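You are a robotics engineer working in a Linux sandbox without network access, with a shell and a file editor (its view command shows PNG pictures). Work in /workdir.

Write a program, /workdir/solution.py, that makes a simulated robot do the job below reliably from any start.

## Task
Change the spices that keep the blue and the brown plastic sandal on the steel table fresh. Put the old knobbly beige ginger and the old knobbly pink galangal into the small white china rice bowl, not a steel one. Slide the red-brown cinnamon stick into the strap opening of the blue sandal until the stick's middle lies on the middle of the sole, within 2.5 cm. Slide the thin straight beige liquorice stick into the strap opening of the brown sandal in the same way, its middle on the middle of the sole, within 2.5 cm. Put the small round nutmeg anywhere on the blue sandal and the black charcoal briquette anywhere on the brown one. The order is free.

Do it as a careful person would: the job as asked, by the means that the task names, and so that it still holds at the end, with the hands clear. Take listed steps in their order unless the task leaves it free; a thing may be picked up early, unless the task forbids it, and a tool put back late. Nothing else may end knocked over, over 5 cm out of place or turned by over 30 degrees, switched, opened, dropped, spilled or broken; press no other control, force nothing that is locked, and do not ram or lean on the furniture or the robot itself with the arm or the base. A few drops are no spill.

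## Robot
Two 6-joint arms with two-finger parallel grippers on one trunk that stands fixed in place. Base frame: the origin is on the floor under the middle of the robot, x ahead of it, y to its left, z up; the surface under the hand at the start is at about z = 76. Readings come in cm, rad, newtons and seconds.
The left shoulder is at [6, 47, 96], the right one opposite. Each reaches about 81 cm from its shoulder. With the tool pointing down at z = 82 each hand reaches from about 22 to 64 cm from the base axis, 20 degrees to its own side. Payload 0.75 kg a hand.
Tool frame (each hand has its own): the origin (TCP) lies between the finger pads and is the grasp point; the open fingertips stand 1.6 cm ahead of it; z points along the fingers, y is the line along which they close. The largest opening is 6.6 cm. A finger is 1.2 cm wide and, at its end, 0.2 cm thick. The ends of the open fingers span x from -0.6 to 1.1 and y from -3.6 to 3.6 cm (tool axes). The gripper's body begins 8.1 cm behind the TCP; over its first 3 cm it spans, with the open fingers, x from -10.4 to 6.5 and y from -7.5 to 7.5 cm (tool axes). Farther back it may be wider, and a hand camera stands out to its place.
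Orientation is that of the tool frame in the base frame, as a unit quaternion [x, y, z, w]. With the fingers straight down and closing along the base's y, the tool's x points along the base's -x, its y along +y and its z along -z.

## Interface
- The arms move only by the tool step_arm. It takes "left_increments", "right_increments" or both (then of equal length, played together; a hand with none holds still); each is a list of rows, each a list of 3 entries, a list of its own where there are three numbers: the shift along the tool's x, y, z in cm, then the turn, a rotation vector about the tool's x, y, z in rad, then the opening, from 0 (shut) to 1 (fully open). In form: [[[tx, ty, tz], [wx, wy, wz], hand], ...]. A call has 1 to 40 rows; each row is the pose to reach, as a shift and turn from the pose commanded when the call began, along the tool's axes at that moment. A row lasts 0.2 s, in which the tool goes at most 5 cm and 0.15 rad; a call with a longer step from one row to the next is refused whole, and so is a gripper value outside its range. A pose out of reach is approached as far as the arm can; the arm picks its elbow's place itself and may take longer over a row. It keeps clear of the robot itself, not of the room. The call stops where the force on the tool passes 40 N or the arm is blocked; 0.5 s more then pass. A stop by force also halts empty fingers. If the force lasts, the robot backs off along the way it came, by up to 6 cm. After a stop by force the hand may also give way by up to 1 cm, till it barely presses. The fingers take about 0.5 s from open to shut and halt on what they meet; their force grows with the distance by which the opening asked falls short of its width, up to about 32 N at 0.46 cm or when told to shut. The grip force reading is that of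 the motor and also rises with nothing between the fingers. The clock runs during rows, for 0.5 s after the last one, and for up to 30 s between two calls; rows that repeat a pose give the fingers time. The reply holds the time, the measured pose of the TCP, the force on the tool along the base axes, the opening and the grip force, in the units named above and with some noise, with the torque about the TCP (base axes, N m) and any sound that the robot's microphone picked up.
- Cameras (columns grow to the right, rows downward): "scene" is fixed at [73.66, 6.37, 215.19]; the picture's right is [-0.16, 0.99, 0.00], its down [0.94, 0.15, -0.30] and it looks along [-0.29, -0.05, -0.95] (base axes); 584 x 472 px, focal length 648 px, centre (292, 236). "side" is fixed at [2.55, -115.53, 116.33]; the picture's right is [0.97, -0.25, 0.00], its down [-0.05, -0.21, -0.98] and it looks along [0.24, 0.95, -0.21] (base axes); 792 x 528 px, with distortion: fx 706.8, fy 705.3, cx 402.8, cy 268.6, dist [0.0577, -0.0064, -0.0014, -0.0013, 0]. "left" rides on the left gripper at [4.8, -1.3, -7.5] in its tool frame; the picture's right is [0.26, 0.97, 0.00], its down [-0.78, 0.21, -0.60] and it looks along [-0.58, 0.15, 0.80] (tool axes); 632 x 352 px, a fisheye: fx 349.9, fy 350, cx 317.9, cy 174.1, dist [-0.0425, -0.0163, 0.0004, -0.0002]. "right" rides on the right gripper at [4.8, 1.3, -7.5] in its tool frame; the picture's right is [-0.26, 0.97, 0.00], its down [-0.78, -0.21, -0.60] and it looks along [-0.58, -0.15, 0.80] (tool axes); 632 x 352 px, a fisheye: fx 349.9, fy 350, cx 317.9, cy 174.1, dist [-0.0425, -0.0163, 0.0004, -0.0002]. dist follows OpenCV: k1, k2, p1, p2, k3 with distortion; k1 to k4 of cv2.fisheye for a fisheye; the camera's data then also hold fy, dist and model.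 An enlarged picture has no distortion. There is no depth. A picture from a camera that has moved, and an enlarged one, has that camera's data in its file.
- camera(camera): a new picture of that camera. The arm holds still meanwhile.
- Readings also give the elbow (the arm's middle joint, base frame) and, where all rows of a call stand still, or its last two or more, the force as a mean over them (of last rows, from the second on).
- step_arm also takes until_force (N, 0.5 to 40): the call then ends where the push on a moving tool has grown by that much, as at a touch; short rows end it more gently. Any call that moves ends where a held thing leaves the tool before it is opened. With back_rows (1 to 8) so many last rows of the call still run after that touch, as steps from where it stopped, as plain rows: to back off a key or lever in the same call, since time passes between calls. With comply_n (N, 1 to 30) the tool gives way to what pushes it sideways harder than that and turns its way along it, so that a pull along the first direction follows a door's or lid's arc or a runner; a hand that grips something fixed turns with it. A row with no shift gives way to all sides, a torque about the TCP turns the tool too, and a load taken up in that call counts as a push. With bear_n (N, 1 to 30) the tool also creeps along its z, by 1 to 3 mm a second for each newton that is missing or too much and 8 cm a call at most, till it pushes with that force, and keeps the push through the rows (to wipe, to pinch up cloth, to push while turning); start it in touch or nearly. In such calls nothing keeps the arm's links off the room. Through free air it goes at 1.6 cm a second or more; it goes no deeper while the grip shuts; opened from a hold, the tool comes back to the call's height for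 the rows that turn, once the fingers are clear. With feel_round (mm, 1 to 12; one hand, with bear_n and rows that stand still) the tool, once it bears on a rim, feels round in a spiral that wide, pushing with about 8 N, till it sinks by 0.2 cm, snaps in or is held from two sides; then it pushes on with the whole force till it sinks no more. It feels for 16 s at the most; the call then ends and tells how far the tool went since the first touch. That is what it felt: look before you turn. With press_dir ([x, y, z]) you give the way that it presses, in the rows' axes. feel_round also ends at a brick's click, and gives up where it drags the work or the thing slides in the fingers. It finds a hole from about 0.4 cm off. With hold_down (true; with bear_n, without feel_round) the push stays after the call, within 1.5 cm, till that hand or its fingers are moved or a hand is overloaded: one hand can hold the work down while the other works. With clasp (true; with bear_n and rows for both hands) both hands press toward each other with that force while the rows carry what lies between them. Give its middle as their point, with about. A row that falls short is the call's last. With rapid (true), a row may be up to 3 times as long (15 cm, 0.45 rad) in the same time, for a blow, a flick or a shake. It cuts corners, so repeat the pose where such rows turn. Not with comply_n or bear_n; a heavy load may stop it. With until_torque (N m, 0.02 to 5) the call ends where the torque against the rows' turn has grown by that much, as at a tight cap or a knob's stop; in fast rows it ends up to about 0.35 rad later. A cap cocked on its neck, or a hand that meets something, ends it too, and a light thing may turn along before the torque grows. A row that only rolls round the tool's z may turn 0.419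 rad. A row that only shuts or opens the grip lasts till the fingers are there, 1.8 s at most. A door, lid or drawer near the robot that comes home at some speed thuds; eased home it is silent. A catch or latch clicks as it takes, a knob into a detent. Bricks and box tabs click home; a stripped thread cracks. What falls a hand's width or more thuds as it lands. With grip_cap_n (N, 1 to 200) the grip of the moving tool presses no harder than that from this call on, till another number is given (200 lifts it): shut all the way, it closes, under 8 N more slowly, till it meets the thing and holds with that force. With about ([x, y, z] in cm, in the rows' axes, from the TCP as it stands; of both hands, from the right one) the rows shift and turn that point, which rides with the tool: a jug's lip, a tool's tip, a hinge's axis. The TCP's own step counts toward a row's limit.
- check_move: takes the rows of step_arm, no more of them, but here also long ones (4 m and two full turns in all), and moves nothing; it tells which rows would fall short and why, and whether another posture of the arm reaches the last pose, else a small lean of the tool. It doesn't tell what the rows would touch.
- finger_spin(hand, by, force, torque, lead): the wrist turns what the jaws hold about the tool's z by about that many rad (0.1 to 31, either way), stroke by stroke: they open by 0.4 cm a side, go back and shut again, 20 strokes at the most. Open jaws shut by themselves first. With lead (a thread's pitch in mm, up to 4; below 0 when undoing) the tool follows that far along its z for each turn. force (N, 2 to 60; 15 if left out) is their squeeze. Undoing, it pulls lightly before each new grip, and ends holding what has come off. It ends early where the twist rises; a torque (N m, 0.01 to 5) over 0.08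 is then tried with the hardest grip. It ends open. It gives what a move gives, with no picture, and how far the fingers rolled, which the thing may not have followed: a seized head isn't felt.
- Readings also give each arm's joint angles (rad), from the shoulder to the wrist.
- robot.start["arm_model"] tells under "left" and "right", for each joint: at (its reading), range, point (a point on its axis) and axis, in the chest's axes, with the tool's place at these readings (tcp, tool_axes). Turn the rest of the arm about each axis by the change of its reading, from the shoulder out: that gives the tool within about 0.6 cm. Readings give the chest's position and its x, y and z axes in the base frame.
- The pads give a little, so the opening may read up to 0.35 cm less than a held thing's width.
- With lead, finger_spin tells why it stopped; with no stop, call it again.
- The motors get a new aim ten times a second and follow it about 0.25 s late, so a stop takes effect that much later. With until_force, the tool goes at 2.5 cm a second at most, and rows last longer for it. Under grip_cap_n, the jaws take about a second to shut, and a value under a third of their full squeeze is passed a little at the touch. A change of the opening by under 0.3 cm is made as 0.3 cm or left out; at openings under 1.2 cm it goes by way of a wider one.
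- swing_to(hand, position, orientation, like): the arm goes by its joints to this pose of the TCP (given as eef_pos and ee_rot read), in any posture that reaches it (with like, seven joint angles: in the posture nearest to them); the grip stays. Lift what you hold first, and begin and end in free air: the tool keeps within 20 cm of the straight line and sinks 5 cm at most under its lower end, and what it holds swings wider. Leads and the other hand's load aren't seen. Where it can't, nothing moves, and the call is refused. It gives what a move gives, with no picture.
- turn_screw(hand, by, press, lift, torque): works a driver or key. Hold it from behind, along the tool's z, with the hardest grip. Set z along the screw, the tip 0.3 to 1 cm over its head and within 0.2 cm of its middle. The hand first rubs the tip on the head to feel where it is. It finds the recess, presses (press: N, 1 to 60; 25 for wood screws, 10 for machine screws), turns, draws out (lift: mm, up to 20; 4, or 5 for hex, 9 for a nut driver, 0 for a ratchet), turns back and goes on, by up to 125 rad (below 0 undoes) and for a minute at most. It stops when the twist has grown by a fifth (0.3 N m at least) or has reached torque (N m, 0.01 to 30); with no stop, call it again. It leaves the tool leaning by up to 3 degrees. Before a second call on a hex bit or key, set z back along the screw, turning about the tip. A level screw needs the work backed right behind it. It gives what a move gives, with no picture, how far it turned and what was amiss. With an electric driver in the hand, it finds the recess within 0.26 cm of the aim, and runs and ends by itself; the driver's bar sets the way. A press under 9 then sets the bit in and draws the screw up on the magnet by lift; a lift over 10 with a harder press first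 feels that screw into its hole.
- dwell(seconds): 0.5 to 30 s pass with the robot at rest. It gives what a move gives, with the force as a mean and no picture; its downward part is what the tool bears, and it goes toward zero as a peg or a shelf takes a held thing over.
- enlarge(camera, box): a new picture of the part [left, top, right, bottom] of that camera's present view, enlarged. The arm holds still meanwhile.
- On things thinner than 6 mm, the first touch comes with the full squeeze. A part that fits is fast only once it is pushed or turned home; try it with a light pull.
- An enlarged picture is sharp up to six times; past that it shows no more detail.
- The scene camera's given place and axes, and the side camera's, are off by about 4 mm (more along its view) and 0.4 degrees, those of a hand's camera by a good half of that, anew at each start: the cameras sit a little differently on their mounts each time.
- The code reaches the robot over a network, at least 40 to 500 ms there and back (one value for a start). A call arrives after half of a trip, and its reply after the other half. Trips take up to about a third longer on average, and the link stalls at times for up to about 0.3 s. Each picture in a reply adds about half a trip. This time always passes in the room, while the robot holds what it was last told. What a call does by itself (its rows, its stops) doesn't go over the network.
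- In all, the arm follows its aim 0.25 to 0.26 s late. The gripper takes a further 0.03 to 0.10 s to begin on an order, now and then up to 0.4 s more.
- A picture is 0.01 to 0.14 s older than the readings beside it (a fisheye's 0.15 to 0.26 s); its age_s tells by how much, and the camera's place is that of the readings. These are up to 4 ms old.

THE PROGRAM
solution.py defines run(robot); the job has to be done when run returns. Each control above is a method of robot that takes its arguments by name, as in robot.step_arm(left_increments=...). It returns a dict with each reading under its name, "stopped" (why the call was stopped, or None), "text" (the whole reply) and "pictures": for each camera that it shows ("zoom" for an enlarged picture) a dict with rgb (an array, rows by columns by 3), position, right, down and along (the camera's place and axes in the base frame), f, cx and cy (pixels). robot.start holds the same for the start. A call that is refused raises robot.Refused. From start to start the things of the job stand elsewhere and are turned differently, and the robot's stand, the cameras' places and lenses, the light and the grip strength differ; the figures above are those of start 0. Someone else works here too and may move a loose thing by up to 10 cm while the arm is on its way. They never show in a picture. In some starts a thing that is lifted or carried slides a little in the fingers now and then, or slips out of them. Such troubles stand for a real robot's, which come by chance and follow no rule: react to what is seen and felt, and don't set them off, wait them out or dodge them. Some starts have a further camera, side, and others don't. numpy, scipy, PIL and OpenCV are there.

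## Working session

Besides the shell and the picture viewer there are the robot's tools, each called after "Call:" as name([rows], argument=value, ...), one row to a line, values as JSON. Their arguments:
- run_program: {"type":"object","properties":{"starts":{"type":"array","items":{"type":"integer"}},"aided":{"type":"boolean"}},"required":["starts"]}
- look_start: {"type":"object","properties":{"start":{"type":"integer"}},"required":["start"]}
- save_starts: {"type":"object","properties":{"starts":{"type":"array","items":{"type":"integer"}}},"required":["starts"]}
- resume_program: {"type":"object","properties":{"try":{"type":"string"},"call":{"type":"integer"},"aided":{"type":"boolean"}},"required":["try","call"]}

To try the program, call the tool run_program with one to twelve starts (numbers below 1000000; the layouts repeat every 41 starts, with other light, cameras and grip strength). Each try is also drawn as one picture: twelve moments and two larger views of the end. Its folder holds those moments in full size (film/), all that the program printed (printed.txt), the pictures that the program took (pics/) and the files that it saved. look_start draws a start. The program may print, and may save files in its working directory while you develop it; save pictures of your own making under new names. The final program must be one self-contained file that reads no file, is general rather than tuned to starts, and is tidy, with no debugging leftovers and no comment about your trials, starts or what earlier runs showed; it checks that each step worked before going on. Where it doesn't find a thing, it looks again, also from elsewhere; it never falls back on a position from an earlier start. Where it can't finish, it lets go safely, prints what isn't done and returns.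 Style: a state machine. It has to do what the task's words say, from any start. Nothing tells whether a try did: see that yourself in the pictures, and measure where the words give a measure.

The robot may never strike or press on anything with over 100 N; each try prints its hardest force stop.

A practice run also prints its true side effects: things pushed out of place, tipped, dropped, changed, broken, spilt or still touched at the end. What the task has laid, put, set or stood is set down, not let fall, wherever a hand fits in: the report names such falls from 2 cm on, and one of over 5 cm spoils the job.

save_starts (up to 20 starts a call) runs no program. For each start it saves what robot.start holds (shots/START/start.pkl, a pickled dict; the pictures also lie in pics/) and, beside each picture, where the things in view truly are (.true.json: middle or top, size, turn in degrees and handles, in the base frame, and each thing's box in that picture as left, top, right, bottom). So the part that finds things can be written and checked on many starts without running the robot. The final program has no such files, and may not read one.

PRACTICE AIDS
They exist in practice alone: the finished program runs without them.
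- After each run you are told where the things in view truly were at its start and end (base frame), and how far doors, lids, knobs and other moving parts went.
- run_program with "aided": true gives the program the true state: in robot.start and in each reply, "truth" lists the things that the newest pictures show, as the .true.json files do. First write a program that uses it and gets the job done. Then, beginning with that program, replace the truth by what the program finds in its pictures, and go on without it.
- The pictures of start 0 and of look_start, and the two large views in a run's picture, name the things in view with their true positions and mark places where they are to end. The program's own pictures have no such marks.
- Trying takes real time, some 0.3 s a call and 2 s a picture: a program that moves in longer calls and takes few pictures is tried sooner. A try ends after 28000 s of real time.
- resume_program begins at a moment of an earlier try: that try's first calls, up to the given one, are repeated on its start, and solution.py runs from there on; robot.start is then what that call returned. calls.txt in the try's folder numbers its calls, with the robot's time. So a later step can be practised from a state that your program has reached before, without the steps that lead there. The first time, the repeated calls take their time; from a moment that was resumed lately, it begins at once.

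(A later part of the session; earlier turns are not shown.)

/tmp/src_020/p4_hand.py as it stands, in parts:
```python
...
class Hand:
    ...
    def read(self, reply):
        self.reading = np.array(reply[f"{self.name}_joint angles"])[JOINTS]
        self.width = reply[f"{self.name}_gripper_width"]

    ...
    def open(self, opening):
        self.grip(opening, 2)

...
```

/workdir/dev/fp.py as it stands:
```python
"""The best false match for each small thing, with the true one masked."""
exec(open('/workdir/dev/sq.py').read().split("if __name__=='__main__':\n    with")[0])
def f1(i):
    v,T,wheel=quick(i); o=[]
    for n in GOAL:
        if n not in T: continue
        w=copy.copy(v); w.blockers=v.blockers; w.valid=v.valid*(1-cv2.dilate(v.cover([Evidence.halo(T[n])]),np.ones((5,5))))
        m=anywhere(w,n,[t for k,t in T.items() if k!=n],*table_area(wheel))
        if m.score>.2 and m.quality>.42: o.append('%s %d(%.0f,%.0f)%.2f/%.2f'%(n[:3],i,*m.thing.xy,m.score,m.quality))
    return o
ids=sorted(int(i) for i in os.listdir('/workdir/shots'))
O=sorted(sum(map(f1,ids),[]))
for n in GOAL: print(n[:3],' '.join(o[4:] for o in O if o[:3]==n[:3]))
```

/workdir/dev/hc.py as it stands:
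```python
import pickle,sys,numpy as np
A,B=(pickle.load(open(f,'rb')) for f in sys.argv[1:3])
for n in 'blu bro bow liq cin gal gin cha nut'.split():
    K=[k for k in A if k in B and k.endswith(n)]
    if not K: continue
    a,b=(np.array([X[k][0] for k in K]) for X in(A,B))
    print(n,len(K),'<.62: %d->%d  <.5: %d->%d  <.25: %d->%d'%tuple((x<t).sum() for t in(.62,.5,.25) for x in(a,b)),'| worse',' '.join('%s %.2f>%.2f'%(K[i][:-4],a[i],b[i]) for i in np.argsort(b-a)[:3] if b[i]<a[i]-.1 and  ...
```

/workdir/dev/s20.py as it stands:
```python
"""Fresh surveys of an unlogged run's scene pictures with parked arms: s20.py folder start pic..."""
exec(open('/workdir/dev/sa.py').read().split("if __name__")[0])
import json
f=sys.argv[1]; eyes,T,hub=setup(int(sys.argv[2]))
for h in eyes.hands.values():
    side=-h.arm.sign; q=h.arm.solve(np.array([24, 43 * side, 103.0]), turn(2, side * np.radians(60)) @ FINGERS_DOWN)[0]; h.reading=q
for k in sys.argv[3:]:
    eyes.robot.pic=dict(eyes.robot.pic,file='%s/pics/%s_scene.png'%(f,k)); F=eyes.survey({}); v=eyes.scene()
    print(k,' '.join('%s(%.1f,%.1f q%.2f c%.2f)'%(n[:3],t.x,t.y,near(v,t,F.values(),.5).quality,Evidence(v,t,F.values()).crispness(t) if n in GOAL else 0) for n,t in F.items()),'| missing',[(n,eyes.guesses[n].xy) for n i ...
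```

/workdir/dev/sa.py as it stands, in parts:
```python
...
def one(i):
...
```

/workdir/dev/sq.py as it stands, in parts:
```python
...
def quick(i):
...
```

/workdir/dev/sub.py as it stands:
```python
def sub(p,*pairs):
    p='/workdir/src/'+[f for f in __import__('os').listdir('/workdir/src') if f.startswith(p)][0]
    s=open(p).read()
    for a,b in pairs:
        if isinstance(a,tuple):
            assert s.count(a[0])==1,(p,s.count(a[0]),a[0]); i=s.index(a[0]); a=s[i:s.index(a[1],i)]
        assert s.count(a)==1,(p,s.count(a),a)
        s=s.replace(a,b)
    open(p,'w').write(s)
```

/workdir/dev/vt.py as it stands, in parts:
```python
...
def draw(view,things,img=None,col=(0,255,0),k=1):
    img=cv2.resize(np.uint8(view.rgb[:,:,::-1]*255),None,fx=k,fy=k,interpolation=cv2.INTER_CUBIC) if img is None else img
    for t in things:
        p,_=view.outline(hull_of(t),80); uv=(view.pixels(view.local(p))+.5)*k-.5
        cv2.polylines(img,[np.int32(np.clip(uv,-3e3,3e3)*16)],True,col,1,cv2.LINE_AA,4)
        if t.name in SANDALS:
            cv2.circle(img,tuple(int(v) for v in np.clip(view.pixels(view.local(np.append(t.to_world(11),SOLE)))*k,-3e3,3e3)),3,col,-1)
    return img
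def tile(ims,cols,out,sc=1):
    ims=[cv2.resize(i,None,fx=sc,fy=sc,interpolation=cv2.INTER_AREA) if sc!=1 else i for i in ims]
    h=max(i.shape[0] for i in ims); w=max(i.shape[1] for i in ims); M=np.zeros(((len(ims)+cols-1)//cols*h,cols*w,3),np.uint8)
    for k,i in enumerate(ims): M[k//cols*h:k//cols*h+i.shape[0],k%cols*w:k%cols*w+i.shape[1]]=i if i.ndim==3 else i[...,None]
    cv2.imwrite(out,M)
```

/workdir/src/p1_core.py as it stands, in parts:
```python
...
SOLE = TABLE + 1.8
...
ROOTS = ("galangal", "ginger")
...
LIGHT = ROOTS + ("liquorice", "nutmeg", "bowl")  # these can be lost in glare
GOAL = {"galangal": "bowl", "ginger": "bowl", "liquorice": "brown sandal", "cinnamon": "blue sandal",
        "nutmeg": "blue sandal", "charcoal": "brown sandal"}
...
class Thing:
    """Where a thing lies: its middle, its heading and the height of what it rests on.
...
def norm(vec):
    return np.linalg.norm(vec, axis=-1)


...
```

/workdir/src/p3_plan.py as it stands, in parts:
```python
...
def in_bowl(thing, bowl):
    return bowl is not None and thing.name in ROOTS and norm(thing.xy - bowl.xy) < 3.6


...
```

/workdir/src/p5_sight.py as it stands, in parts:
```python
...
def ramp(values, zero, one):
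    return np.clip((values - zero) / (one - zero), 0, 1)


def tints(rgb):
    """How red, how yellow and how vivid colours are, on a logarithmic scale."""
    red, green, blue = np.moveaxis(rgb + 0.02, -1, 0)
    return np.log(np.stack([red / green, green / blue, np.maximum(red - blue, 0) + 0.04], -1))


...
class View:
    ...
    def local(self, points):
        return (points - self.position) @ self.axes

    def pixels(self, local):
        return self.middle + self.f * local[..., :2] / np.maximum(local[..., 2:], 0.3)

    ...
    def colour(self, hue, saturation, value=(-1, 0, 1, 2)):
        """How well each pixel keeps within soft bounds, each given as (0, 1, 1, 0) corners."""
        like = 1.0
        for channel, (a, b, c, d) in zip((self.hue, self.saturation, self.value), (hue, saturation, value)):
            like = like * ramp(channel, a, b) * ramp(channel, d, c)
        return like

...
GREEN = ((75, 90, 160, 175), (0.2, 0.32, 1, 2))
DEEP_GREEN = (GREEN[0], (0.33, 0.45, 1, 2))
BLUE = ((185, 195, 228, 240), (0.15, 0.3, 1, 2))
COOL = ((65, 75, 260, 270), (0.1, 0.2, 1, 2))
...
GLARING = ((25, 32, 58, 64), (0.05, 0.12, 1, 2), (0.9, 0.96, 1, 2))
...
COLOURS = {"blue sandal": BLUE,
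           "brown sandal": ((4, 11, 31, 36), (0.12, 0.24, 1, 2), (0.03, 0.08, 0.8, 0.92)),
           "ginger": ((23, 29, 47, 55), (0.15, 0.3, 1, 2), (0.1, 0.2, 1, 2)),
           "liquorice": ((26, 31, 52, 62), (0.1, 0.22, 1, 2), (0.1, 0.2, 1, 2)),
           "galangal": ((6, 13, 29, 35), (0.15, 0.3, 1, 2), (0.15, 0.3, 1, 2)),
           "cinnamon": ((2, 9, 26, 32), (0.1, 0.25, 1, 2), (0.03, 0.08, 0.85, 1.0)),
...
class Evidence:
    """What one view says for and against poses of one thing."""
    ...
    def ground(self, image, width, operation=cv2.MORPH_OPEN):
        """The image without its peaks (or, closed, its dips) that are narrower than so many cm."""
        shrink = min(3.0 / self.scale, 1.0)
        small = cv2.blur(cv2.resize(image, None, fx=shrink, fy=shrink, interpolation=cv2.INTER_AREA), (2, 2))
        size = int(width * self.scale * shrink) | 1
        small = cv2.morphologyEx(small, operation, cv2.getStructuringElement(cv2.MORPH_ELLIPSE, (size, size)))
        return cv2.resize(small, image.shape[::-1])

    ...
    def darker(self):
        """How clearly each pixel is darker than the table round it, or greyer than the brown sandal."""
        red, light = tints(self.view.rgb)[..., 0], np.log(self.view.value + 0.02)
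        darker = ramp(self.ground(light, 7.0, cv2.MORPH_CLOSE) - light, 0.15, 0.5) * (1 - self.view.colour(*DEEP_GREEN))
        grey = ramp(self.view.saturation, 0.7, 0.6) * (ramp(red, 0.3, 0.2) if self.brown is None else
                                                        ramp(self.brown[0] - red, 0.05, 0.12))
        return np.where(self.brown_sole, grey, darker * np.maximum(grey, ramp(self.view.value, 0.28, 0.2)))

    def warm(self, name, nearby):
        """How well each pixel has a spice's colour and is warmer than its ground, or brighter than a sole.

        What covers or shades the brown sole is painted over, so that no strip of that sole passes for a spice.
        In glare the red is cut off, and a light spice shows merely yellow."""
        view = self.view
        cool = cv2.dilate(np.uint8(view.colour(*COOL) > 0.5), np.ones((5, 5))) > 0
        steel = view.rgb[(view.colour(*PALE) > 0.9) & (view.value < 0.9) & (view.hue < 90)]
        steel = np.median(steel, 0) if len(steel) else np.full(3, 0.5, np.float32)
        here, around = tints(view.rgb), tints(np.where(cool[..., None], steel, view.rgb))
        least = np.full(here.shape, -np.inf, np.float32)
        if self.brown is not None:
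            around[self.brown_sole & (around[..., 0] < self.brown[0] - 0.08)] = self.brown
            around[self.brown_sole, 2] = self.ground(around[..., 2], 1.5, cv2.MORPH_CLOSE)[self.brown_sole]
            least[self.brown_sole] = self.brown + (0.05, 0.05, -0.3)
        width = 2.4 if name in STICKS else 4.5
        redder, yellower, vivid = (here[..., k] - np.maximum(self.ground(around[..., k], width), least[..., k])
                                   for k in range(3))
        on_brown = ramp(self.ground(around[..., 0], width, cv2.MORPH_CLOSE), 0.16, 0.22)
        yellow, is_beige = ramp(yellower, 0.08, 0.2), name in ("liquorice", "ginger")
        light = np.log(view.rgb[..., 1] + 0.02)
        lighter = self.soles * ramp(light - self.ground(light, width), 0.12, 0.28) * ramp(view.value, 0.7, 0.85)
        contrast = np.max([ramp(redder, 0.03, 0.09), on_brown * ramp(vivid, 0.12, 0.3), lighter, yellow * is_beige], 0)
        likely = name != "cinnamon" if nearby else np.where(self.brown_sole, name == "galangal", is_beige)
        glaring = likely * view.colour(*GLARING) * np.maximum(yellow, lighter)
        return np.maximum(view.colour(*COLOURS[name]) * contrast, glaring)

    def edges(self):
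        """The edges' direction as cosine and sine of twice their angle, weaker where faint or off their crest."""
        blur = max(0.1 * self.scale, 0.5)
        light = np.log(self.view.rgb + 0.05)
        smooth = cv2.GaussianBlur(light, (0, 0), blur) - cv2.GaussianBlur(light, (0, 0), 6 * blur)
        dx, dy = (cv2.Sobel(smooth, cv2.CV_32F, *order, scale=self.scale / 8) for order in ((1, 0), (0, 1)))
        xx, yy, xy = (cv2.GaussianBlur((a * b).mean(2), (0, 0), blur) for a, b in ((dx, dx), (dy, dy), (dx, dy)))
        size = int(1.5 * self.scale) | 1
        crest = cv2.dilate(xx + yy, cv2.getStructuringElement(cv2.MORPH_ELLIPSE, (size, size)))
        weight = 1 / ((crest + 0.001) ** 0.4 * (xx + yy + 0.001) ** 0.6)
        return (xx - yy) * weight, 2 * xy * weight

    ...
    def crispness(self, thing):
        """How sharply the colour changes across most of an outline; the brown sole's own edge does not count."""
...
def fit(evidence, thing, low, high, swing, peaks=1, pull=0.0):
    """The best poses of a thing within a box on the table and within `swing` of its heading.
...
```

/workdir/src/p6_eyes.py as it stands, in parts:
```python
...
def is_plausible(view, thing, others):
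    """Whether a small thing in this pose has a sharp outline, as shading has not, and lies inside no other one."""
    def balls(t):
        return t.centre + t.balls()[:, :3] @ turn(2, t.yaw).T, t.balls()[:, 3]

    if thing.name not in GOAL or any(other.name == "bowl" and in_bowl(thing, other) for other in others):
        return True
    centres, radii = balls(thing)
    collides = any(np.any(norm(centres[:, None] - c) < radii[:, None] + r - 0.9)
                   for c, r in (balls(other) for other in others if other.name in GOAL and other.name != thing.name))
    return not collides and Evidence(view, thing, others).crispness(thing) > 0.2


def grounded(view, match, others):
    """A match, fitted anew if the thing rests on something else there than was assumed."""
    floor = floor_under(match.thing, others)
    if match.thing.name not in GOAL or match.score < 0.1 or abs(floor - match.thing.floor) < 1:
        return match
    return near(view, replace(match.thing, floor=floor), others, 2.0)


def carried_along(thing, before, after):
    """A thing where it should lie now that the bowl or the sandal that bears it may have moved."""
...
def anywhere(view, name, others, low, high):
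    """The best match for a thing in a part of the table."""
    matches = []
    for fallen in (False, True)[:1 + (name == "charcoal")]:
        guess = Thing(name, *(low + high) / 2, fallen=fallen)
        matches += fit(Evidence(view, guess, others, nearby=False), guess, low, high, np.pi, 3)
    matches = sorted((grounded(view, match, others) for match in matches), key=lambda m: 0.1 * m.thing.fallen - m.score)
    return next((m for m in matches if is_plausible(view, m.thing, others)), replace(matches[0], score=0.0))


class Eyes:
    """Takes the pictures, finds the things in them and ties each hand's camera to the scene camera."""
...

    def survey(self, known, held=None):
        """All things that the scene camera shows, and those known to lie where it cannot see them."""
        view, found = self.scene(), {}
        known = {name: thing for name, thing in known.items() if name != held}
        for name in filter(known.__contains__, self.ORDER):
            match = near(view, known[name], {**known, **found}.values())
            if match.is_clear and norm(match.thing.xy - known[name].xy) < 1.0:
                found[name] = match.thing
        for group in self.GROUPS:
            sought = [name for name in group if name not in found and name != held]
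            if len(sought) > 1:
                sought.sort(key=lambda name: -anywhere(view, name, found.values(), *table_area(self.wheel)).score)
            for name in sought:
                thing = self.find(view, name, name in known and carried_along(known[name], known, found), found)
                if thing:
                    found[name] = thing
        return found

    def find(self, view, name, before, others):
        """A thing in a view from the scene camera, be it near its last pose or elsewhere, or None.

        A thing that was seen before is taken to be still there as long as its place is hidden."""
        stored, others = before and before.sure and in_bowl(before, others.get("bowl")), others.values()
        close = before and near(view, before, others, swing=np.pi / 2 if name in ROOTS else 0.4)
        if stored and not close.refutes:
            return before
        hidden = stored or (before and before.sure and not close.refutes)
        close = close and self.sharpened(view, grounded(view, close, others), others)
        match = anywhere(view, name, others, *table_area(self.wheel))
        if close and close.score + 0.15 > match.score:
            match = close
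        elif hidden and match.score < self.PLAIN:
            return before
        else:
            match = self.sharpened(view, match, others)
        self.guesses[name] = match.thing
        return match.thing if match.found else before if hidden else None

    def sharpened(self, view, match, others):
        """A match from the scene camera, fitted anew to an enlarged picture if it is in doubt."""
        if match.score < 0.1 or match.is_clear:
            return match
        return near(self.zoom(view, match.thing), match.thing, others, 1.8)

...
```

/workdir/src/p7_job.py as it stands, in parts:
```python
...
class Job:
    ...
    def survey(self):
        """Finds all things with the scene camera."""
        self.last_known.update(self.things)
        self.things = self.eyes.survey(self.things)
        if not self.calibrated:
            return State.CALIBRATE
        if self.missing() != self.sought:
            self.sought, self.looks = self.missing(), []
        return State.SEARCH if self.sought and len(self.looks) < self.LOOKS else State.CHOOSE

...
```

```bash
cd /workdir; python - <<'E'
exec(open('/workdir/dev/sub.py').read())
sub('p5',
(('''        yellow, is_beige = ramp(yellower''','''    def edges'''),'''        yellow, light = ramp(yellower, 0.08, 0.2), np.log(view.rgb[..., 1] + 0.02)
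        lighter = self.soles * ramp(light - self.ground(light, width), 0.12, 0.28) * ramp(view.value, 0.7, 0.85)
        contrast = np.max([ramp(redder, 0.03, 0.09), on_brown * ramp(vivid, 0.12, 0.3), lighter,
                           yellow * (name in ("liquorice", "ginger"))], 0)
        likely = name in LIGHT if nearby else np.select([self.brown_sole, self.soles > 0],
                                                        [name == "galangal", name == "ginger"], name == "liquorice")
        glaring = likely * view.colour(*GLARING) * np.maximum(yellow, lighter)
        return np.maximum(view.colour(*COLOURS[name]) * contrast, glaring)

'''),
('''        In glare the red is cut off, and a light spice shows merely yellow."""''','''        In glare the red is cut off, and any light spice shows merely yellow: it is taken for the likeliest one."""'''),
(('''        red, light = tints(self.view.rgb)[..., 0]''','''    def warm'''),'''        view = self.view
        red, light = tints(view.rgb)[..., 0], np.log(view.value + 0.02)
        darker = ramp(self.ground(light, 7.0, cv2.MORPH_CLOSE) - light, 0.15, 0.5)
        dull = ramp(view.saturation * view.value, 0.2, 0.14) * ramp(red, -0.2, -0.1)
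        grey = ramp(red, 0.3, 0.2) if self.brown is None else ramp(self.brown[0] - red, 0.05, 0.12)
        return dull * np.where(self.brown_sole, grey, darker * np.maximum(grey, ramp(view.value, 0.28, 0.2)))

'''),
('''DEEP_GREEN = (GREEN[0], (0.33, 0.45, 1, 2))
''',''),
('"""How clearly each pixel is darker than the table round it, or greyer than the brown sandal."""','"""How clearly each pixel is dull, and darker than the table round it or greyer than the brown sandal."""'))
sub('p6',
(('''    if thing.name not in GOAL or any(other.name == "bowl"''','''def grounded'''),'''    if thing.name not in GOAL:
        return True
    centres, radii = balls(thing)
    collides = any(np.any(norm(centres[:, None] - c) < radii[:, None] + r - 0.9)
                   for c, r in (balls(other) for other in others if other.name in GOAL and other.name != thing.name))
    is_heaped = any(other.name == "bowl" and in_bowl(thing, other) for other in others)
    return (is_heaped or not collides) and Evidence(view, thing, others).crispness(thing) > 0.2


'''),
(('''    """The best match for a thing in a part of the table."""''','''    matches = []'''),'''    """The best match for a thing in a part of the table; a root is the likelier for lying on a sandal."""
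    def merit(match):
        return match.score - 0.1 * match.thing.fallen + 0.15 * (name in ROOTS and match.thing.floor == SOLE)

'''),
('''    matches = sorted((grounded(view, match, others) for match in matches), key=lambda m: 0.1 * m.thing.fallen - m.score)
''','''    matches = sorted((grounded(view, match, others) for match in matches), key=merit, reverse=True)
'''),
('''    def survey(self, known, held=None):
        """All things that the scene camera shows, and those known to lie where it cannot see them."""''','''    def survey(self, known, held=None, lenient=False):
        """All things that the scene camera shows, and those known to lie where it cannot see them."""'''),
('''                thing = self.find(view, name, name in known and carried_along(known[name], known, found), found)
''','''                before = name in known and carried_along(known[name], known, found)
                thing = self.find(view, name, before, found, lenient)
'''),
('''    def find(self, view, name, before, others):''','''    def find(self, view, name, before, others, lenient):'''),
('''        A thing that was seen before is taken to be still there as long as its place is hidden."""''','''        A thing that was seen before is taken to be still there as long as its place is hidden.  Elsewhere it has to
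        show clearly, or else the match is only kept as a guess for the search, unless that has been given up."""'''),
(('''        if close and close.score + 0.15 > match.score:''','''    def sharpened'''),'''        if close and close.score + 0.15 > match.score:
            match, lenient = close, True
        elif hidden and match.score < self.PLAIN:
            return before
        else:
            match = self.sharpened(view, match, others)
        self.guesses[name] = match.thing
        return match.thing if match.is_clear or (lenient and match.found) else before if hidden else None

'''))
sub('p7',('''        self.things = self.eyes.survey(self.things)
''','''        self.things = self.eyes.survey(self.things, lenient=len(self.looks) >= self.LOOKS)
'''))
E
grep -n "def floor_under" -A12 src/p1_core.py
export OMP_NUM_THREADS=1; (python dev/fp.py > /tmp/fp_new.txt 2>&1 &) ; python dev/sq.py x;  python dev/s20.py runs/020_start33 33 007 190; python dev/hq.py /tmp/hr_new.pkl runs; python dev/hc.py /tmp/hr_old.pkl /tmp/hr_new.pkl
```

```text
blu 107 med 0.99 off 0.22 156:0.83 26:0.91 151:0.92 11:0.92 110:0.93 154:0.93 28:0.93 17:0.94 22:0.94 | crisp 
bro 106 med 1.00 off 0.20 144:0.63 98:0.94 100:0.96 5:0.96 156:0.96 33:0.97 127:0.97 154:0.97 16:0.98 | crisp 
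bow 46 med 0.90 off 0.36 144:0.70 166:0.74 145:0.74 124:0.77 104:0.81 156:0.82 165:0.82 9:0.84 17:0.84 | crisp 
liq 95 med 0.95 off 0.16 140:0.84 7:0.86 21:0.86 35:0.87 133:0.88 127:0.88 144:0.89 10:0.90 33:0.90 | crisp 
cin 92 med 0.97 off 0.30 137:0.78 100:0.83 15:0.89 138:0.90 97:0.93 101:0.93 24:0.93 150:0.93 11:0.93 | crisp 
gal 106 med 0.94 off 0.42 5:0.82 127:0.87 111:0.87 24:0.89 156:0.89 140:0.90 91:0.91 88:0.91 87:0.91 | crisp 
gin 105 med 0.78 off 0.21 109:0.61 144:0.64 127:0.65 135:0.70 5:0.70 156:0.71 111:0.72 30:0.72 33:0.72 | crisp 
cha 97 med 0.96 off 0.24 144:0.73 148:0.82 135:0.83 31:0.83 26:0.84 94:0.86 127:0.87 24:0.88 113:0.89 | crisp 
nut 97 med 0.95 off 0.22 100:0.62 18:0.83 133:0.86 135:0.87 22:0.87 93:0.89 12:0.89 134:0.90 148:0.90 | crisp 156:0.21
007 blu(68.7,-16.6 q0.99 c0.00) bro(56.4,-0.9 q0.96 c0.00) bow(40.8,19.3 q0.84 c0.00) cin(44.2,-41.8 q0.98 c1.02) gal(49.1,-1.0 q0.91 c0.27) gin(61.8,-14.1 q0.72 c0.56) cha(57.3,10.0 q0.97 c1.12) nut(46.6,-17.2 q0.90 c0.27) | missing [('liquorice', array([36.95, -0.94]))]
190 blu(68.7,-16.6 q0.99 c0.00) bro(56.4,-0.9 q0.96 c0.00) bow(40.8,19.3 q0.77 c0.00) cin(44.2,-41.8 q0.98 c1.01) gal(40.8,18.1 q0.77 c0.60) cha(57.3,10.0 q0.97 c1.11) nut(46.6,-17.2 q0.91 c0.27) | missing [('liquorice', array([36.99, -0.94])), ('ginger', array([57.81, 10.44]))]
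blu 30 <.62: 1->1  <.5: 1->1  <.25: 0->0 | worse  | low 019_start41:103 0.36
bro 33 <.62: 1->1  <.5: 1->1  <.25: 0->0 | worse  | low 019_start53:113 0.44
liq 42 <.62: 1->0  <.5: 0->0  <.25: 0->0 | worse  | low 
cin 30 <.62: 1->0  <.5: 0->0  <.25: 0->0 | worse  | low 
gal 44 <.62: 7->1  <.5: 5->1  <.25: 3->1 | worse 016_start9:85 0.84>0.66 | low 016_start9:211 -0.01
gin 47 <.62: 3->0  <.5: 3->0  <.25: 2->0 | worse  | low 
cha 44 <.62: 25->14  <.5: 19->12  <.25: 11->6 | worse  | low 019_start53:165 -0.00 019_start53:159 0.02 019_start53:172 0.02
nut 42 <.62: 0->0  <.5: 0->0  <.25: 0->0 | worse  | low 
```

```bash
cd /workdir; grep -h "def floor_under" -A7 src/p*.py; for i in $(seq 110); do pgrep -f fp.py >/dev/null || break; sleep 5; done; python - <<'E'
for l in open('/tmp/fp_new.txt'):
    w=l.split(); print(w[0],len(w)-1,[x for x in w[1:] if float(x.split(')')[1].split('/')[0])>.35 and float(x.split('/')[1])>.58])
E
cat dev/build.sh; dev/build.sh dev
```

```text
def floor_under(thing, things):
    """The height of what bears a thing at this spot: the bowl, a sole or the table."""
    bearer = bearer_of(thing, things)
    return TABLE if bearer is None else TABLE + 1.3 if bearer.name == "bowl" else SOLE


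@dataclass
class Plan:
gal 7 ['156(44,15)0.72/0.72']
gin 18 ['156(44,16)0.69/0.69', '24(32,15)0.63/0.63', '87(36,37)0.62/0.68', '94(41,28)0.70/0.70']
liq 10 ['152(38,-2)0.47/0.65', '94(37,-2)0.45/0.59']
cin 2 []
nut 8 ['23(29,11)0.60/0.67', '94(72,51)0.45/0.59']
cha 33 ['109(52,19)0.36/0.76']
#!/bin/bash
# build.sh truth|dev|final
cd /workdir
case $1 in
 truth) cat src/p[1-4]*.py dev/truth_eyes.py src/p7*.py dev/shim.py > solution.py;;
 dev) cat src/p[1-7]*.py dev/shim.py > solution.py;;
 final) cat src/p[1-7]*.py > solution.py;;
esac
python3 -c "import ast;ast.parse(open('solution.py').read())" && wc -l solution.py
2352 solution.py
```

```bash
cd /workdir; cat > dev/fb.py <<'E'
exec(open('/workdir/dev/sq.py').read().split("if __name__=='__main__':\n    with")[0])
ims=[]
for a in sys.argv[1:]:
    i,n,x,y=a.split(':'); v,T,_=quick(int(i)); n=[m for m in Eyes.ORDER if m.startswith(n)][0]; t=Thing(n,float(x),float(y)); O=[t for k,t in T.items() if k!=n]
    e=Evidence(v,t,O,False); m=fit(e,t,t.xy-1,t.xy+1,3)[0]; g=grounded(v,m,O); E=e.image; c=v.pixels(v.local(t.centre)); r=40
    crop=lambda im:cv2.resize(cv2.getRectSubPix(im,(2*r,2*r),tuple(map(float,c))),(190,190),interpolation=cv2.INTER_NEAREST)
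    ims.append(np.hstack([crop(np.uint8(v.rgb[:,:,::-1]*255)),crop(draw(v,[g.thing],np.uint8(np.clip(np.dstack([E[...,0]*100,E[...,1]*255,E[...,1]*255]),0,255))))]))
    print(a,'%.2f -> %.2f'%(m.score,g.score),g.thing.floor,'crisp %.2f'%Evidence(v,g.thing,O).crispness(g.thing),T['bowl'].xy)
tile(ims,4,'/workdir/view/a.png')
E
python dev/fb.py 156:gin:44:16 24:gin:32:15 87:gin:36:37 94:gin:41:28 152:liq:38:-2 23:nut:29:11 94:nut:72:51 109:cha:52:19
```

```text
156:gin:44:16 0.69 -> 0.69 76.0 crisp 0.55 [40.9 18.7]
24:gin:32:15 0.63 -> 0.63 76.0 crisp 0.44 [32.48 18.77]
87:gin:36:37 0.61 -> 0.62 77.3 crisp 0.23 [33.48 39.44]
94:gin:41:28 0.70 -> 0.70 76.0 crisp 0.89 [36.37 28.95]
152:liq:38:-2 0.37 -> 0.37 76.0 crisp 0.17 [36.73 32.2 ]
23:nut:29:11 0.60 -> 0.60 76.0 crisp 0.25 [30.6 15.4]
94:nut:72:51 0.45 -> 0.45 76.0 crisp 0.24 [36.37 28.95]
109:cha:52:19 0.36 -> 0.36 76.0 crisp 0.98 [34.76 25.26]
```

View /workdir/view/a.png

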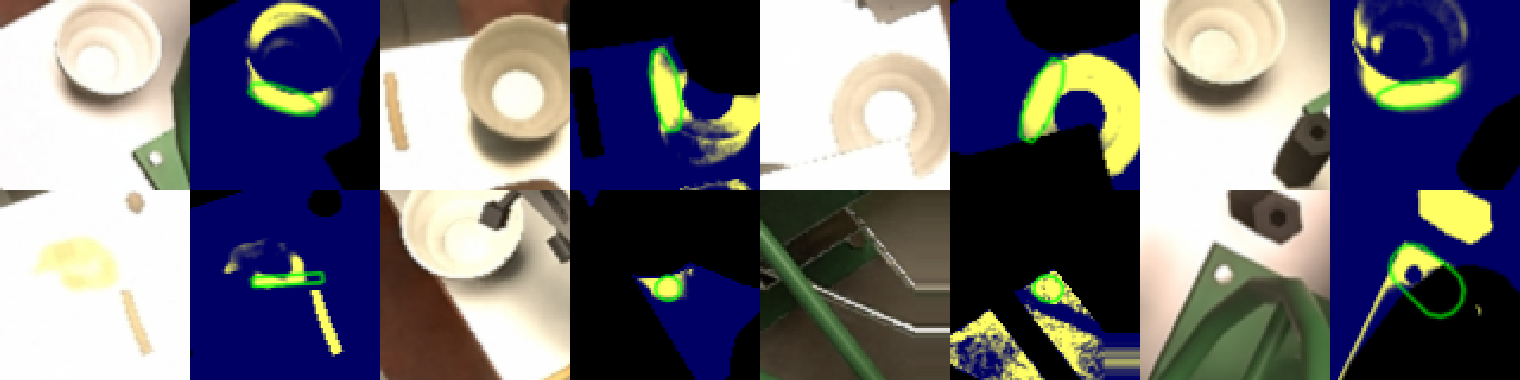

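```bash
cd /workdir; python - <<'E'
exec(open('/workdir/dev/sub.py').read())
sub('p6',
('''    """Whether a small thing in this pose has a sharp outline, as shading has not, and lies inside no other one."""
''','''    """Whether a small thing in this pose has a sharp outline, as shading has not, and lies inside no other one.

    From afar the bowl's wall and its shadow look like a light spice, so only a hand's camera may find one there."""
'''),
(('''    is_heaped = any(other.name''','''def grounded'''),'''    bowl = next((other for other in others if other.name == "bowl"), None)
    if bowl and view.is_fixed and thing.name in LIGHT and 2.5 < norm(thing.xy - bowl.xy) < 6.0:
        return False
    return (in_bowl(thing, bowl) or not collides) and Evidence(view, thing, others).crispness(thing) > 0.2


'''))
E
grep -h "def in_bowl" -A3 src/p*.py; dev/build.sh dev; timeout 500 python dev/fake.py 3 2>&1 | tail -4 | cut -c1-300
```

```text
def in_bowl(thing, bowl):
    return bowl is not None and thing.name in ROOTS and norm(thing.xy - bowl.xy) < 3.6


2356 solution.py
all six things are in place
{'galangal': True, 'ginger': True, 'liquorice': True, 'cinnamon': True, 'nutmeg': True, 'charcoal': True}
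```

Call:
run_program(starts=[33,156,98,144], aided=true)

```text
start 33: the program ran to its end; ended at 522 s after 236 calls; force stops 0; side effects: none; picture: runs/025_start33/film.png
truly, at the start (base frame, cm): ginger piece middle [61.9, -14.2, 78.8], turned 159.0 degrees; green-flowered rice bowl middle [40.3, 19.3, 78.8], turned 92.0 degrees; galangal piece middle [49.0, -1.3, 78.9], turned 180.0 degrees; cinnamon piece middle [44.2, -42.1, 76.5], turned -180.0 degrees; plastic sandal middle [68.6, -16.8, 79.0], turned -21.0 degrees; liquorice piece middle [36.8, -1.0, 76.5], turned 180.0 degrees; plastic sandal middle [56.3, -1.0, 79.0], turned 0.0 degrees; nutmeg middle [46.5, -17.4, 76.9], turned -122.0 degrees; charcoal briquette middle [57.2, 10.0, 80.5], turned 40.0 degrees; sugar cane press wheel middle [66.4, 15.0, 103.4], turned to 0.0 degrees (shut 0.0, open 360.0); glass mug middle [56.6, 28.0, 82.2], turned -180.0 degrees; ice shaver spiked plate middle [63.4, -44.0, 106.5], turned to 0.0 degrees (shut 0.0, open 360.0); sugar cane press upper roller middle [66.4, 28.0, 105.5], turned to 0.0 degrees (shut 0.0, open 360.0); ice shaver clamp middle [63.4, -44.0, 119.4], slid to 0.0 (shut 0.0, open 8.5); sugar cane press lower roller middle [66.4, 28.0, 96.8], turned to -0.0 degrees (shut 0.0, open 360.0)
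truly, at the end (base frame, cm): ginger piece middle [39.6, 20.7, 78.9], turned -141.0 degrees; green-flowered rice bowl middle [40.3, 19.3, 78.8], turned 92.0 degrees; galangal piece middle [40.8, 19.1, 77.7], turned -134.0 degrees; cinnamon piece middle [69.1, -17.2, 78.3], turned 159.0 degrees; plastic sandal middle [68.5, -17.0, 79.0], turned -21.0 degrees; liquorice piece middle [57.2, -0.6, 78.3], turned -9.0 degrees; plastic sandal middle [56.2, -1.0, 79.0], turned 0.0 degrees; nutmeg middle [61.1, -13.9, 78.7], turned -96.0 degrees; charcoal briquette middle [48.8, -1.6, 82.3], turned 8.0 degrees; ice shaver spiked plate middle [63.4, -44.0, 106.5], turned to 0.0 degrees (shut 0.0, open 360.0); ice shaver clamp middle [63.4, -44.0, 119.4], slid to 0.0 (shut 0.0, open 8.5); glass mug middle [56.6, 28.0, 82.2], turned -180.0 degrees; ice shaver wheel middle [63.4, -57.4, 116.0], turned to 0.0 degrees (shut 0.0, open 360.0); green-flowered soup bowl middle [61.9, -44.0, 81.1], turned 90.0 degrees; sugar cane press upper roller middle [66.4, 28.0, 105.5], turned to 0.0 degrees (shut 0.0, open 360.0)
truly, parts that move: sugar cane press wheel turns from 0 (shut) to 360 (open) degrees: 0 at the start, 0 to 0 on the way, 0 at the end; ice shaver spiked plate turns from 0 (shut) to 360 (open) degrees: 0 at the start, 0 to 0 on the way, 0 at the end; sugar cane press upper roller turns from 0 (shut) to 360 (open) degrees: 0 at the start, 0 to 0 on the way, 0 at the end; ice shaver clamp slides from 0 (shut) to 85 (open) mm: 0 at the start, 0 to 0 on the way, 0 at the end; sugar cane press lower roller turns from 0 (shut) to 360 (open) degrees: -0 at the start, -0 to -0 on the way, -0 at the end; ice shaver wheel turns from 0 (shut) to 360 (open) degrees: 0 at the start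, 0 to 0 on the way, 0 at the end
all six things are in place

start 156: the program ran to its end; ended at 627 s after 272 calls; force stops 0; side effects: none; picture: runs/025_start156/film.png
truly, at the start (base frame, cm): ginger piece middle [61.9, -14.2, 78.8], turned 159.0 degrees; green-flowered rice bowl middle [40.3, 19.3, 78.8], turned 92.0 degrees; galangal piece middle [49.0, -1.3, 78.9], turned -180.0 degrees; cinnamon piece middle [44.2, -42.1, 76.5], turned -180.0 degrees; plastic sandal middle [68.6, -16.8, 79.0], turned -21.0 degrees; liquorice piece middle [36.8, -1.0, 76.5], turned -180.0 degrees; plastic sandal middle [56.3, -1.0, 79.0], turned 0.0 degrees; nutmeg middle [46.5, -17.4, 76.9], turned -122.0 degrees; charcoal briquette middle [57.2, 10.0, 80.5], turned 40.0 degrees; sugar cane press wheel middle [66.4, 15.1, 103.4], turned to 0.0 degrees (shut 0.0, open 360.0); ice shaver spiked plate middle [63.4, -44.0, 106.5], turned to 0.0 degrees (shut 0.0, open 360.0); sugar cane press upper roller middle [66.4, 28.0, 105.5], turned to 0.0 degrees (shut 0.0, open 360.0); glass mug middle [56.6, 28.0, 82.2], turned -180.0 degrees; sugar cane press lower roller middle [66.4, 28.0, 96.8], turned to -0.0 degrees (shut 0.0, open 360.0); ice shaver clamp middle [63.4, -44.0, 119.4], slid to 0.0 (shut 0.0, open 8.5); green-flowered soup bowl middle [61.9, -44.0, 81.1], turned 90.0 degrees
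truly, at the end (base frame, cm): ginger piece middle [41.9, 19.2, 79.3], turned -96.0 degrees; green-flowered rice bowl middle [40.3, 19.3, 78.8], turned 92.0 degrees; galangal piece middle [40.6, 19.1, 77.6], turned -86.0 degrees; cinnamon piece middle [69.8, -16.6, 78.3], turned 158.0 degrees; plastic sandal middle [68.7, -17.1, 79.0], turned -23.0 degrees; liquorice piece middle [57.6, -0.6, 78.3], turned -11.0 degrees; plastic sandal middle [56.1, -1.3, 79.0], turned 1.0 degrees; nutmeg middle [60.9, -13.2, 78.7], turned -106.0 degrees; charcoal briquette middle [48.2, -1.9, 82.3], turned 24.0 degrees; ice shaver spiked plate middle [63.4, -44.0, 106.5], turned to 0.0 degrees (shut 0.0, open 360.0); ice shaver clamp middle [63.4, -44.0, 119.4], slid to 0.0 (shut 0.0, open 8.5); glass mug middle [56.6, 28.0, 82.2], turned -180.0 degrees; green-flowered soup bowl middle [61.9, -44.0, 81.1], turned 90.0 degrees; ice shaver wheel middle [63.4, -57.4, 116.0], turned to 0.0 degrees (shut 0.0, open 360.0)
truly, parts that move: sugar cane press wheel turns from 0 (shut) to 360 (open) degrees: 0 at the start, 0 to 0 on the way, 0 at the end; ice shaver spiked plate turns from 0 (shut) to 360 (open) degrees: 0 at the start, 0 to 0 on the way, 0 at the end; sugar cane press upper roller turns from 0 (shut) to 360 (open) degrees: 0 at the start, 0 to 0 on the way, 0 at the end; sugar cane press lower roller turns from 0 (shut) to 360 (open) degrees: -0 at the start, -0 to -0 on the way, -0 at the end; ice shaver clamp slides from 0 (shut) to 85 (open) mm: 0 at the start, 0 to 0 on the way, 0 at the end; ice shaver wheel turns from 0 (shut) to 360 (open) degrees: 0 at the start, 0 to 0 on the way, 0 at the end
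all six things are in place

start 98: the program ran to its end; ended at 748 s after 299 calls; force stops 0; side effects: none; picture: runs/025_start98/film.png
truly, at the start (base frame, cm): ginger piece middle [69.9, -17.4, 78.8], turned -12.0 degrees; green-flowered rice bowl middle [42.5, 27.9, 78.8], turned 173.0 degrees; galangal piece middle [53.9, -0.2, 78.9], turned -1.0 degrees; cinnamon piece middle [37.7, -35.6, 76.5], turned -180.0 degrees; plastic sandal middle [62.9, -15.8, 79.0], turned 168.0 degrees; liquorice piece middle [37.9, -8.1, 76.5], turned 180.0 degrees; plastic sandal middle [46.7, -0.4, 79.0], turned 179.0 degrees; nutmeg middle [35.1, -32.0, 76.9], turned 39.0 degrees; charcoal briquette middle [40.8, 11.8, 80.5], turned 9.0 degrees; ice shaver spiked plate middle [63.4, -44.0, 106.5], turned to 0.0 degrees (shut 0.0, open 360.0); ice shaver clamp middle [63.4, -44.0, 119.4], slid to 0.0 (shut 0.0, open 8.5); green-flowered soup bowl middle [61.9, -44.0, 81.1], turned 90.0 degrees; ice shaver wheel middle [63.4, -57.4, 116.0], turned to 0.0 degrees (shut 0.0, open 360.0); sugar cane press wheel middle [66.4, 15.0, 103.4], turned to 0.0 degrees (shut 0.0, open 360.0); sugar cane press upper roller middle [66.4, 28.0, 105.5], turned to 0.0 degrees (shut 0.0, open 360.0); glass mug middle [56.6, 28.0, 82.2], turned -180.0 degrees
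truly, at the end (base frame, cm): ginger piece middle [42.9, 26.9, 79.7], turned -122.0 degrees; green-flowered rice bowl middle [42.4, 27.8, 78.8], turned 171.0 degrees; galangal piece middle [42.2, 27.1, 77.6], turned 16.0 degrees; cinnamon piece middle [63.0, -16.2, 78.3], turned 166.0 degrees; plastic sandal middle [62.5, -16.0, 79.0], turned 169.0 degrees; liquorice piece middle [47.1, -0.7, 78.3], turned 3.0 degrees; plastic sandal middle [46.6, -0.4, 79.0], turned 179.0 degrees; nutmeg middle [52.9, -14.4, 78.7], turned -157.0 degrees; charcoal briquette middle [55.0, -1.2, 82.3], turned -30.0 degrees; ice shaver spiked plate middle [63.4, -44.0, 106.5], turned to 0.0 degrees (shut 0.0, open 360.0); ice shaver clamp middle [63.4, -44.0, 119.4], slid to 0.0 (shut 0.0, open 8.5); glass mug middle [56.6, 28.0, 82.2], turned -180.0 degrees; green-flowered soup bowl middle [61.9, -44.0, 81.1], turned 90.0 degrees; ice shaver wheel middle [63.4, -57.4, 116.0], turned to 0.0 degrees (shut 0.0, open 360.0)
truly, parts that move: ice shaver spiked plate turns from 0 (shut) to 360 (open) degrees: 0 at the start, 0 to 0 on the way, 0 at the end; ice shaver clamp slides from 0 (shut) to 85 (open) mm: 0 at the start, 0 to 0 on the way, 0 at the end; ice shaver wheel turns from 0 (shut) to 360 (open) degrees: 0 at the start, 0 to 0 on the way, 0 at the end; sugar cane press wheel turns from 0 (shut) to 360 (open) degrees: 0 at the start, 0 to 0 on the way, 0 at the end; sugar cane press upper roller turns from 0 (shut) to 360 (open) degrees: 0 at the start, 0 to 0 on the way, 0 at the end; sugar cane press lower roller turns from 0 (shut) to 360 (open) degrees: -0 at the start, -0 to -0 on the way, -0 at the end
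grasp interrupted: stopped in row 4 (right hand): the held thing left the tool; the commanded pose is now the measured one
carry interrupted: stopped in row 17 (right hand): the held thing left the tool; the commanded pose is now the measured one
all six things are in place

start 144: the program ran to its end; ended at 444 s after 196 calls; force stops 0; side effects: none; picture: runs/025_start144/film.png
truly, at the start (base frame, cm): ginger piece middle [48.5, -30.8, 78.8], turned -173.0 degrees; green-flowered rice bowl middle [34.7, 12.2, 78.8], turned -61.0 degrees; galangal piece middle [54.4, -5.0, 78.9], turned -3.0 degrees; cinnamon piece middle [36.5, -33.3, 76.5], turned -180.0 degrees; plastic sandal middle [55.6, -29.9, 79.0], turned 7.0 degrees; liquorice piece middle [32.8, -23.7, 76.5], turned 180.0 degrees; plastic sandal middle [47.2, -4.9, 79.0], turned 177.0 degrees; nutmeg middle [39.2, -20.2, 76.9], turned -56.0 degrees; charcoal briquette middle [48.8, 10.0, 80.5], turned 71.0 degrees; ice shaver spiked plate middle [58.4, -49.0, 106.5], turned to 0.0 degrees (shut 0.0, open 360.0); ice shaver clamp middle [58.4, -49.0, 119.4], slid to 0.0 (shut 0.0, open 8.5); green-flowered soup bowl middle [56.9, -49.0, 81.1], turned 90.0 degrees; ice shaver wheel middle [58.4, -62.4, 116.0], turned to 0.0 degrees (shut 0.0, open 360.0); sugar cane press wheel middle [61.4, 10.0, 103.4], turned to 0.0 degrees (shut 0.0, open 360.0); glass mug middle [51.6, 23.0, 82.2], turned -180.0 degrees; sugar cane press lower roller middle [61.4, 23.0, 96.8], turned to -0.0 degrees (shut 0.0, open 360.0)
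truly, at the end (base frame, cm): ginger piece middle [36.1, 11.5, 79.0], turned 60.0 degrees; green-flowered rice bowl middle [34.6, 12.2, 78.8], turned -62.0 degrees; galangal piece middle [34.2, 12.3, 77.7], turned 45.0 degrees; cinnamon piece middle [55.2, -30.1, 78.3], turned 5.0 degrees; plastic sandal middle [55.7, -29.9, 79.0], turned 7.0 degrees; liquorice piece middle [48.0, -4.8, 78.3], turned 173.0 degrees; plastic sandal middle [47.1, -4.9, 79.0], turned 177.0 degrees; nutmeg middle [48.1, -30.7, 78.7], turned -54.0 degrees; charcoal briquette middle [55.8, -5.4, 82.3], turned 125.0 degrees; ice shaver spiked plate middle [58.4, -49.0, 106.5], turned to 0.0 degrees (shut 0.0, open 360.0); ice shaver clamp middle [58.4, -49.0, 119.4], slid to 0.0 (shut 0.0, open 8.5); green-flowered soup bowl middle [56.9, -49.0, 81.1], turned 90.0 degrees; glass mug middle [51.6, 23.0, 82.2], turned -180.0 degrees; ice shaver wheel middle [58.4, -62.4, 116.0], turned to 0.0 degrees (shut 0.0, open 360.0); sugar cane press upper roller middle [61.4, 23.0, 105.5], turned to 0.0 degrees (shut 0.0, open 360.0); sugar cane press lower roller middle [61.4, 23.0, 96.8], turned to -0.0 degrees (shut 0.0, open 360.0)
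truly, parts that move: ice shaver spiked plate turns from 0 (shut) to 360 (open) degrees: 0 at the start, 0 to 0 on the way, 0 at the end; ice shaver clamp slides from 0 (shut) to 85 (open) mm: 0 at the start, 0 to 0 on the way, 0 at the end; ice shaver wheel turns from 0 (shut) to 360 (open) degrees: 0 at the start, 0 to 0 on the way, 0 at the end; sugar cane press wheel turns from 0 (shut) to 360 (open) degrees: 0 at the start, 0 to 0 on the way, 0 at the end; sugar cane press lower roller turns from 0 (shut) to 360 (open) degrees: -0 at the start, -0 to -0 on the way, -0 at the end; sugar cane press upper roller turns from 0 (shut) to 360 (open) degrees: 0 at the start, 0 to 0 on the way, 0 at the end
all six things are in place
```

```bash
cd /workdir; python dev/sm.py runs/025_* | cut -c1-1100
```

```text
025_start144 scals | 18 gal:r5.1 aigckps | 47 gin:r1.2 aigckps | 75 liq:r1.9 aigckps | 108 cin:r0.2 aigckps | 137 nut:r0.0 aigckps | 165 cha:r3.1 aigckps | 196 cha:FINISHED 
    moved: 
    sticks [[-0.9, -0.1], [-0.5, -0.1]] belief [[-0.7, -0.1], [-0.6, -0.1]] on sole [-3.7, -3.7] bowl [0.4, 1.7]
025_start156 scalsSEARCHs | 24 gal:l3.2 aigckRELOCckps | 55 gin:r5.5* aigckps | 84 gin:l0.8 aigckps | 106 liq:r2.7 aigckps | 137 cin:r2.0 aigckps | 165 nut:r0.4 aigckps | 197 cha:l1.7 ais | 208 cha:l2.2 aigs | 223 cha:l3.3 ais | 233 cha:l3.5 ais | 243 cha:l5.3 aigckps | 272 cha:FINISHED 
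    moved:  [66 GRASP gin blu 0.5] [189 PLACE nut blu 0.7]
    sticks [[1.5, 0.7], [0.8, 0.9]] belief [[1.3, 0.8], [0.5, 0.9]] on sole [-3.2, -3.4] bowl [0.4, 1.6]
025_start33 scalsSEARCHsSEARCHs | 31 gal:l3.0 aigckps | 58 gin:r5.5* aigckps | 88 gin:l0.9 ais | 96 gin:l1.8 aigckps | 122 liq:r2.4 aigckps | 150 cin:r1.7 aigckps | 178 nut:r0.2 aigckps | 203 cha:l1.8 ais | 213 cha:l2.1 aigckps | 236 cha:FINISHED 
    moved: 
    sticks [[1.0, 0.4], [0.6, 0.0]] belief [[0.9, 0.4], [0.9, 0.1]] on sole [-3.6, -3.3] bowl [0.5, 1.6]
025_start98 scals | 18 gal:r12.1* aig!LETGOs | 34 gal:r11.8* aigc!LETGOs | 52 gal:r12.9* aigckps | 74 gal:l6.5 ais | 83 gal:l9.2 ais | 94 gal:l11.7 ais | 102 gal:l13.4 ais | 108 gal:l14.0 aigckps | 134 gin:r12.7* aigckps | 156 gin:l4.3 aigckps | 183 liq:r3.0 aigckps | 213 cin:r4.1 aigckps | 244 nut:r1.6 aigckps | 273 cha:l0.7 aigckps | 299 cha:FINISHED 
    moved:  [48 CARRY gal liq 0.6]
    sticks [[-0.5, 0.3], [-0.5, 0.1]] belief [[-0.6, 0.1], [-0.2, -0.0]] on sole [-3.0, -3.1] bowl [0.7, 1.0]
```

```bash
cd /workdir; python - <<'E'
import cv2,numpy as np,glob,os
fs=sorted(glob.glob('runs/020_start35/pics/*.png')); fs=[f for f in fs if int(os.path.basename(f)[:3])>=150 and 'zoom' not in f]
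print(len(fs),[os.path.basename(f)[:5] for f in fs])
fs=fs[-36:]
ims=[]
for f in fs:
    im=cv2.imread(f); im=cv2.resize(im[120:380,90:520] if 'scene' in f else im,(260,160),interpolation=cv2.INTER_AREA); cv2.putText(im,os.path.basename(f)[:5],(3,14),0,.5,(0,0,255),2); ims.append(im)
cv2.imwrite('view/a.png',np.vstack([np.hstack(ims[i:i+6]) for i in range(0,36,6)]))
E
```

```text
46 ['152_l', '153_s', '161_l', '162_s', '168_l', '173_s', '175_r', '176_s', '183_r', '184_s', '192_r', '196_s', '198_l', '201_s', '205_l', '208_s', '210_l', '211_s', '223_l', '224_s', '230_l', '233_s', '236_r', '237_s', '251_r', '252_s', '264_r', '267_s', '270_r', '271_s', '282_r', '283_s', '291_r', '294_s', '296_r', '297_s', '306_r', '307_s', '317_r', '320_s', '322_r', '323_s', '333_r', '334_s', '344_r', '347_s']
```

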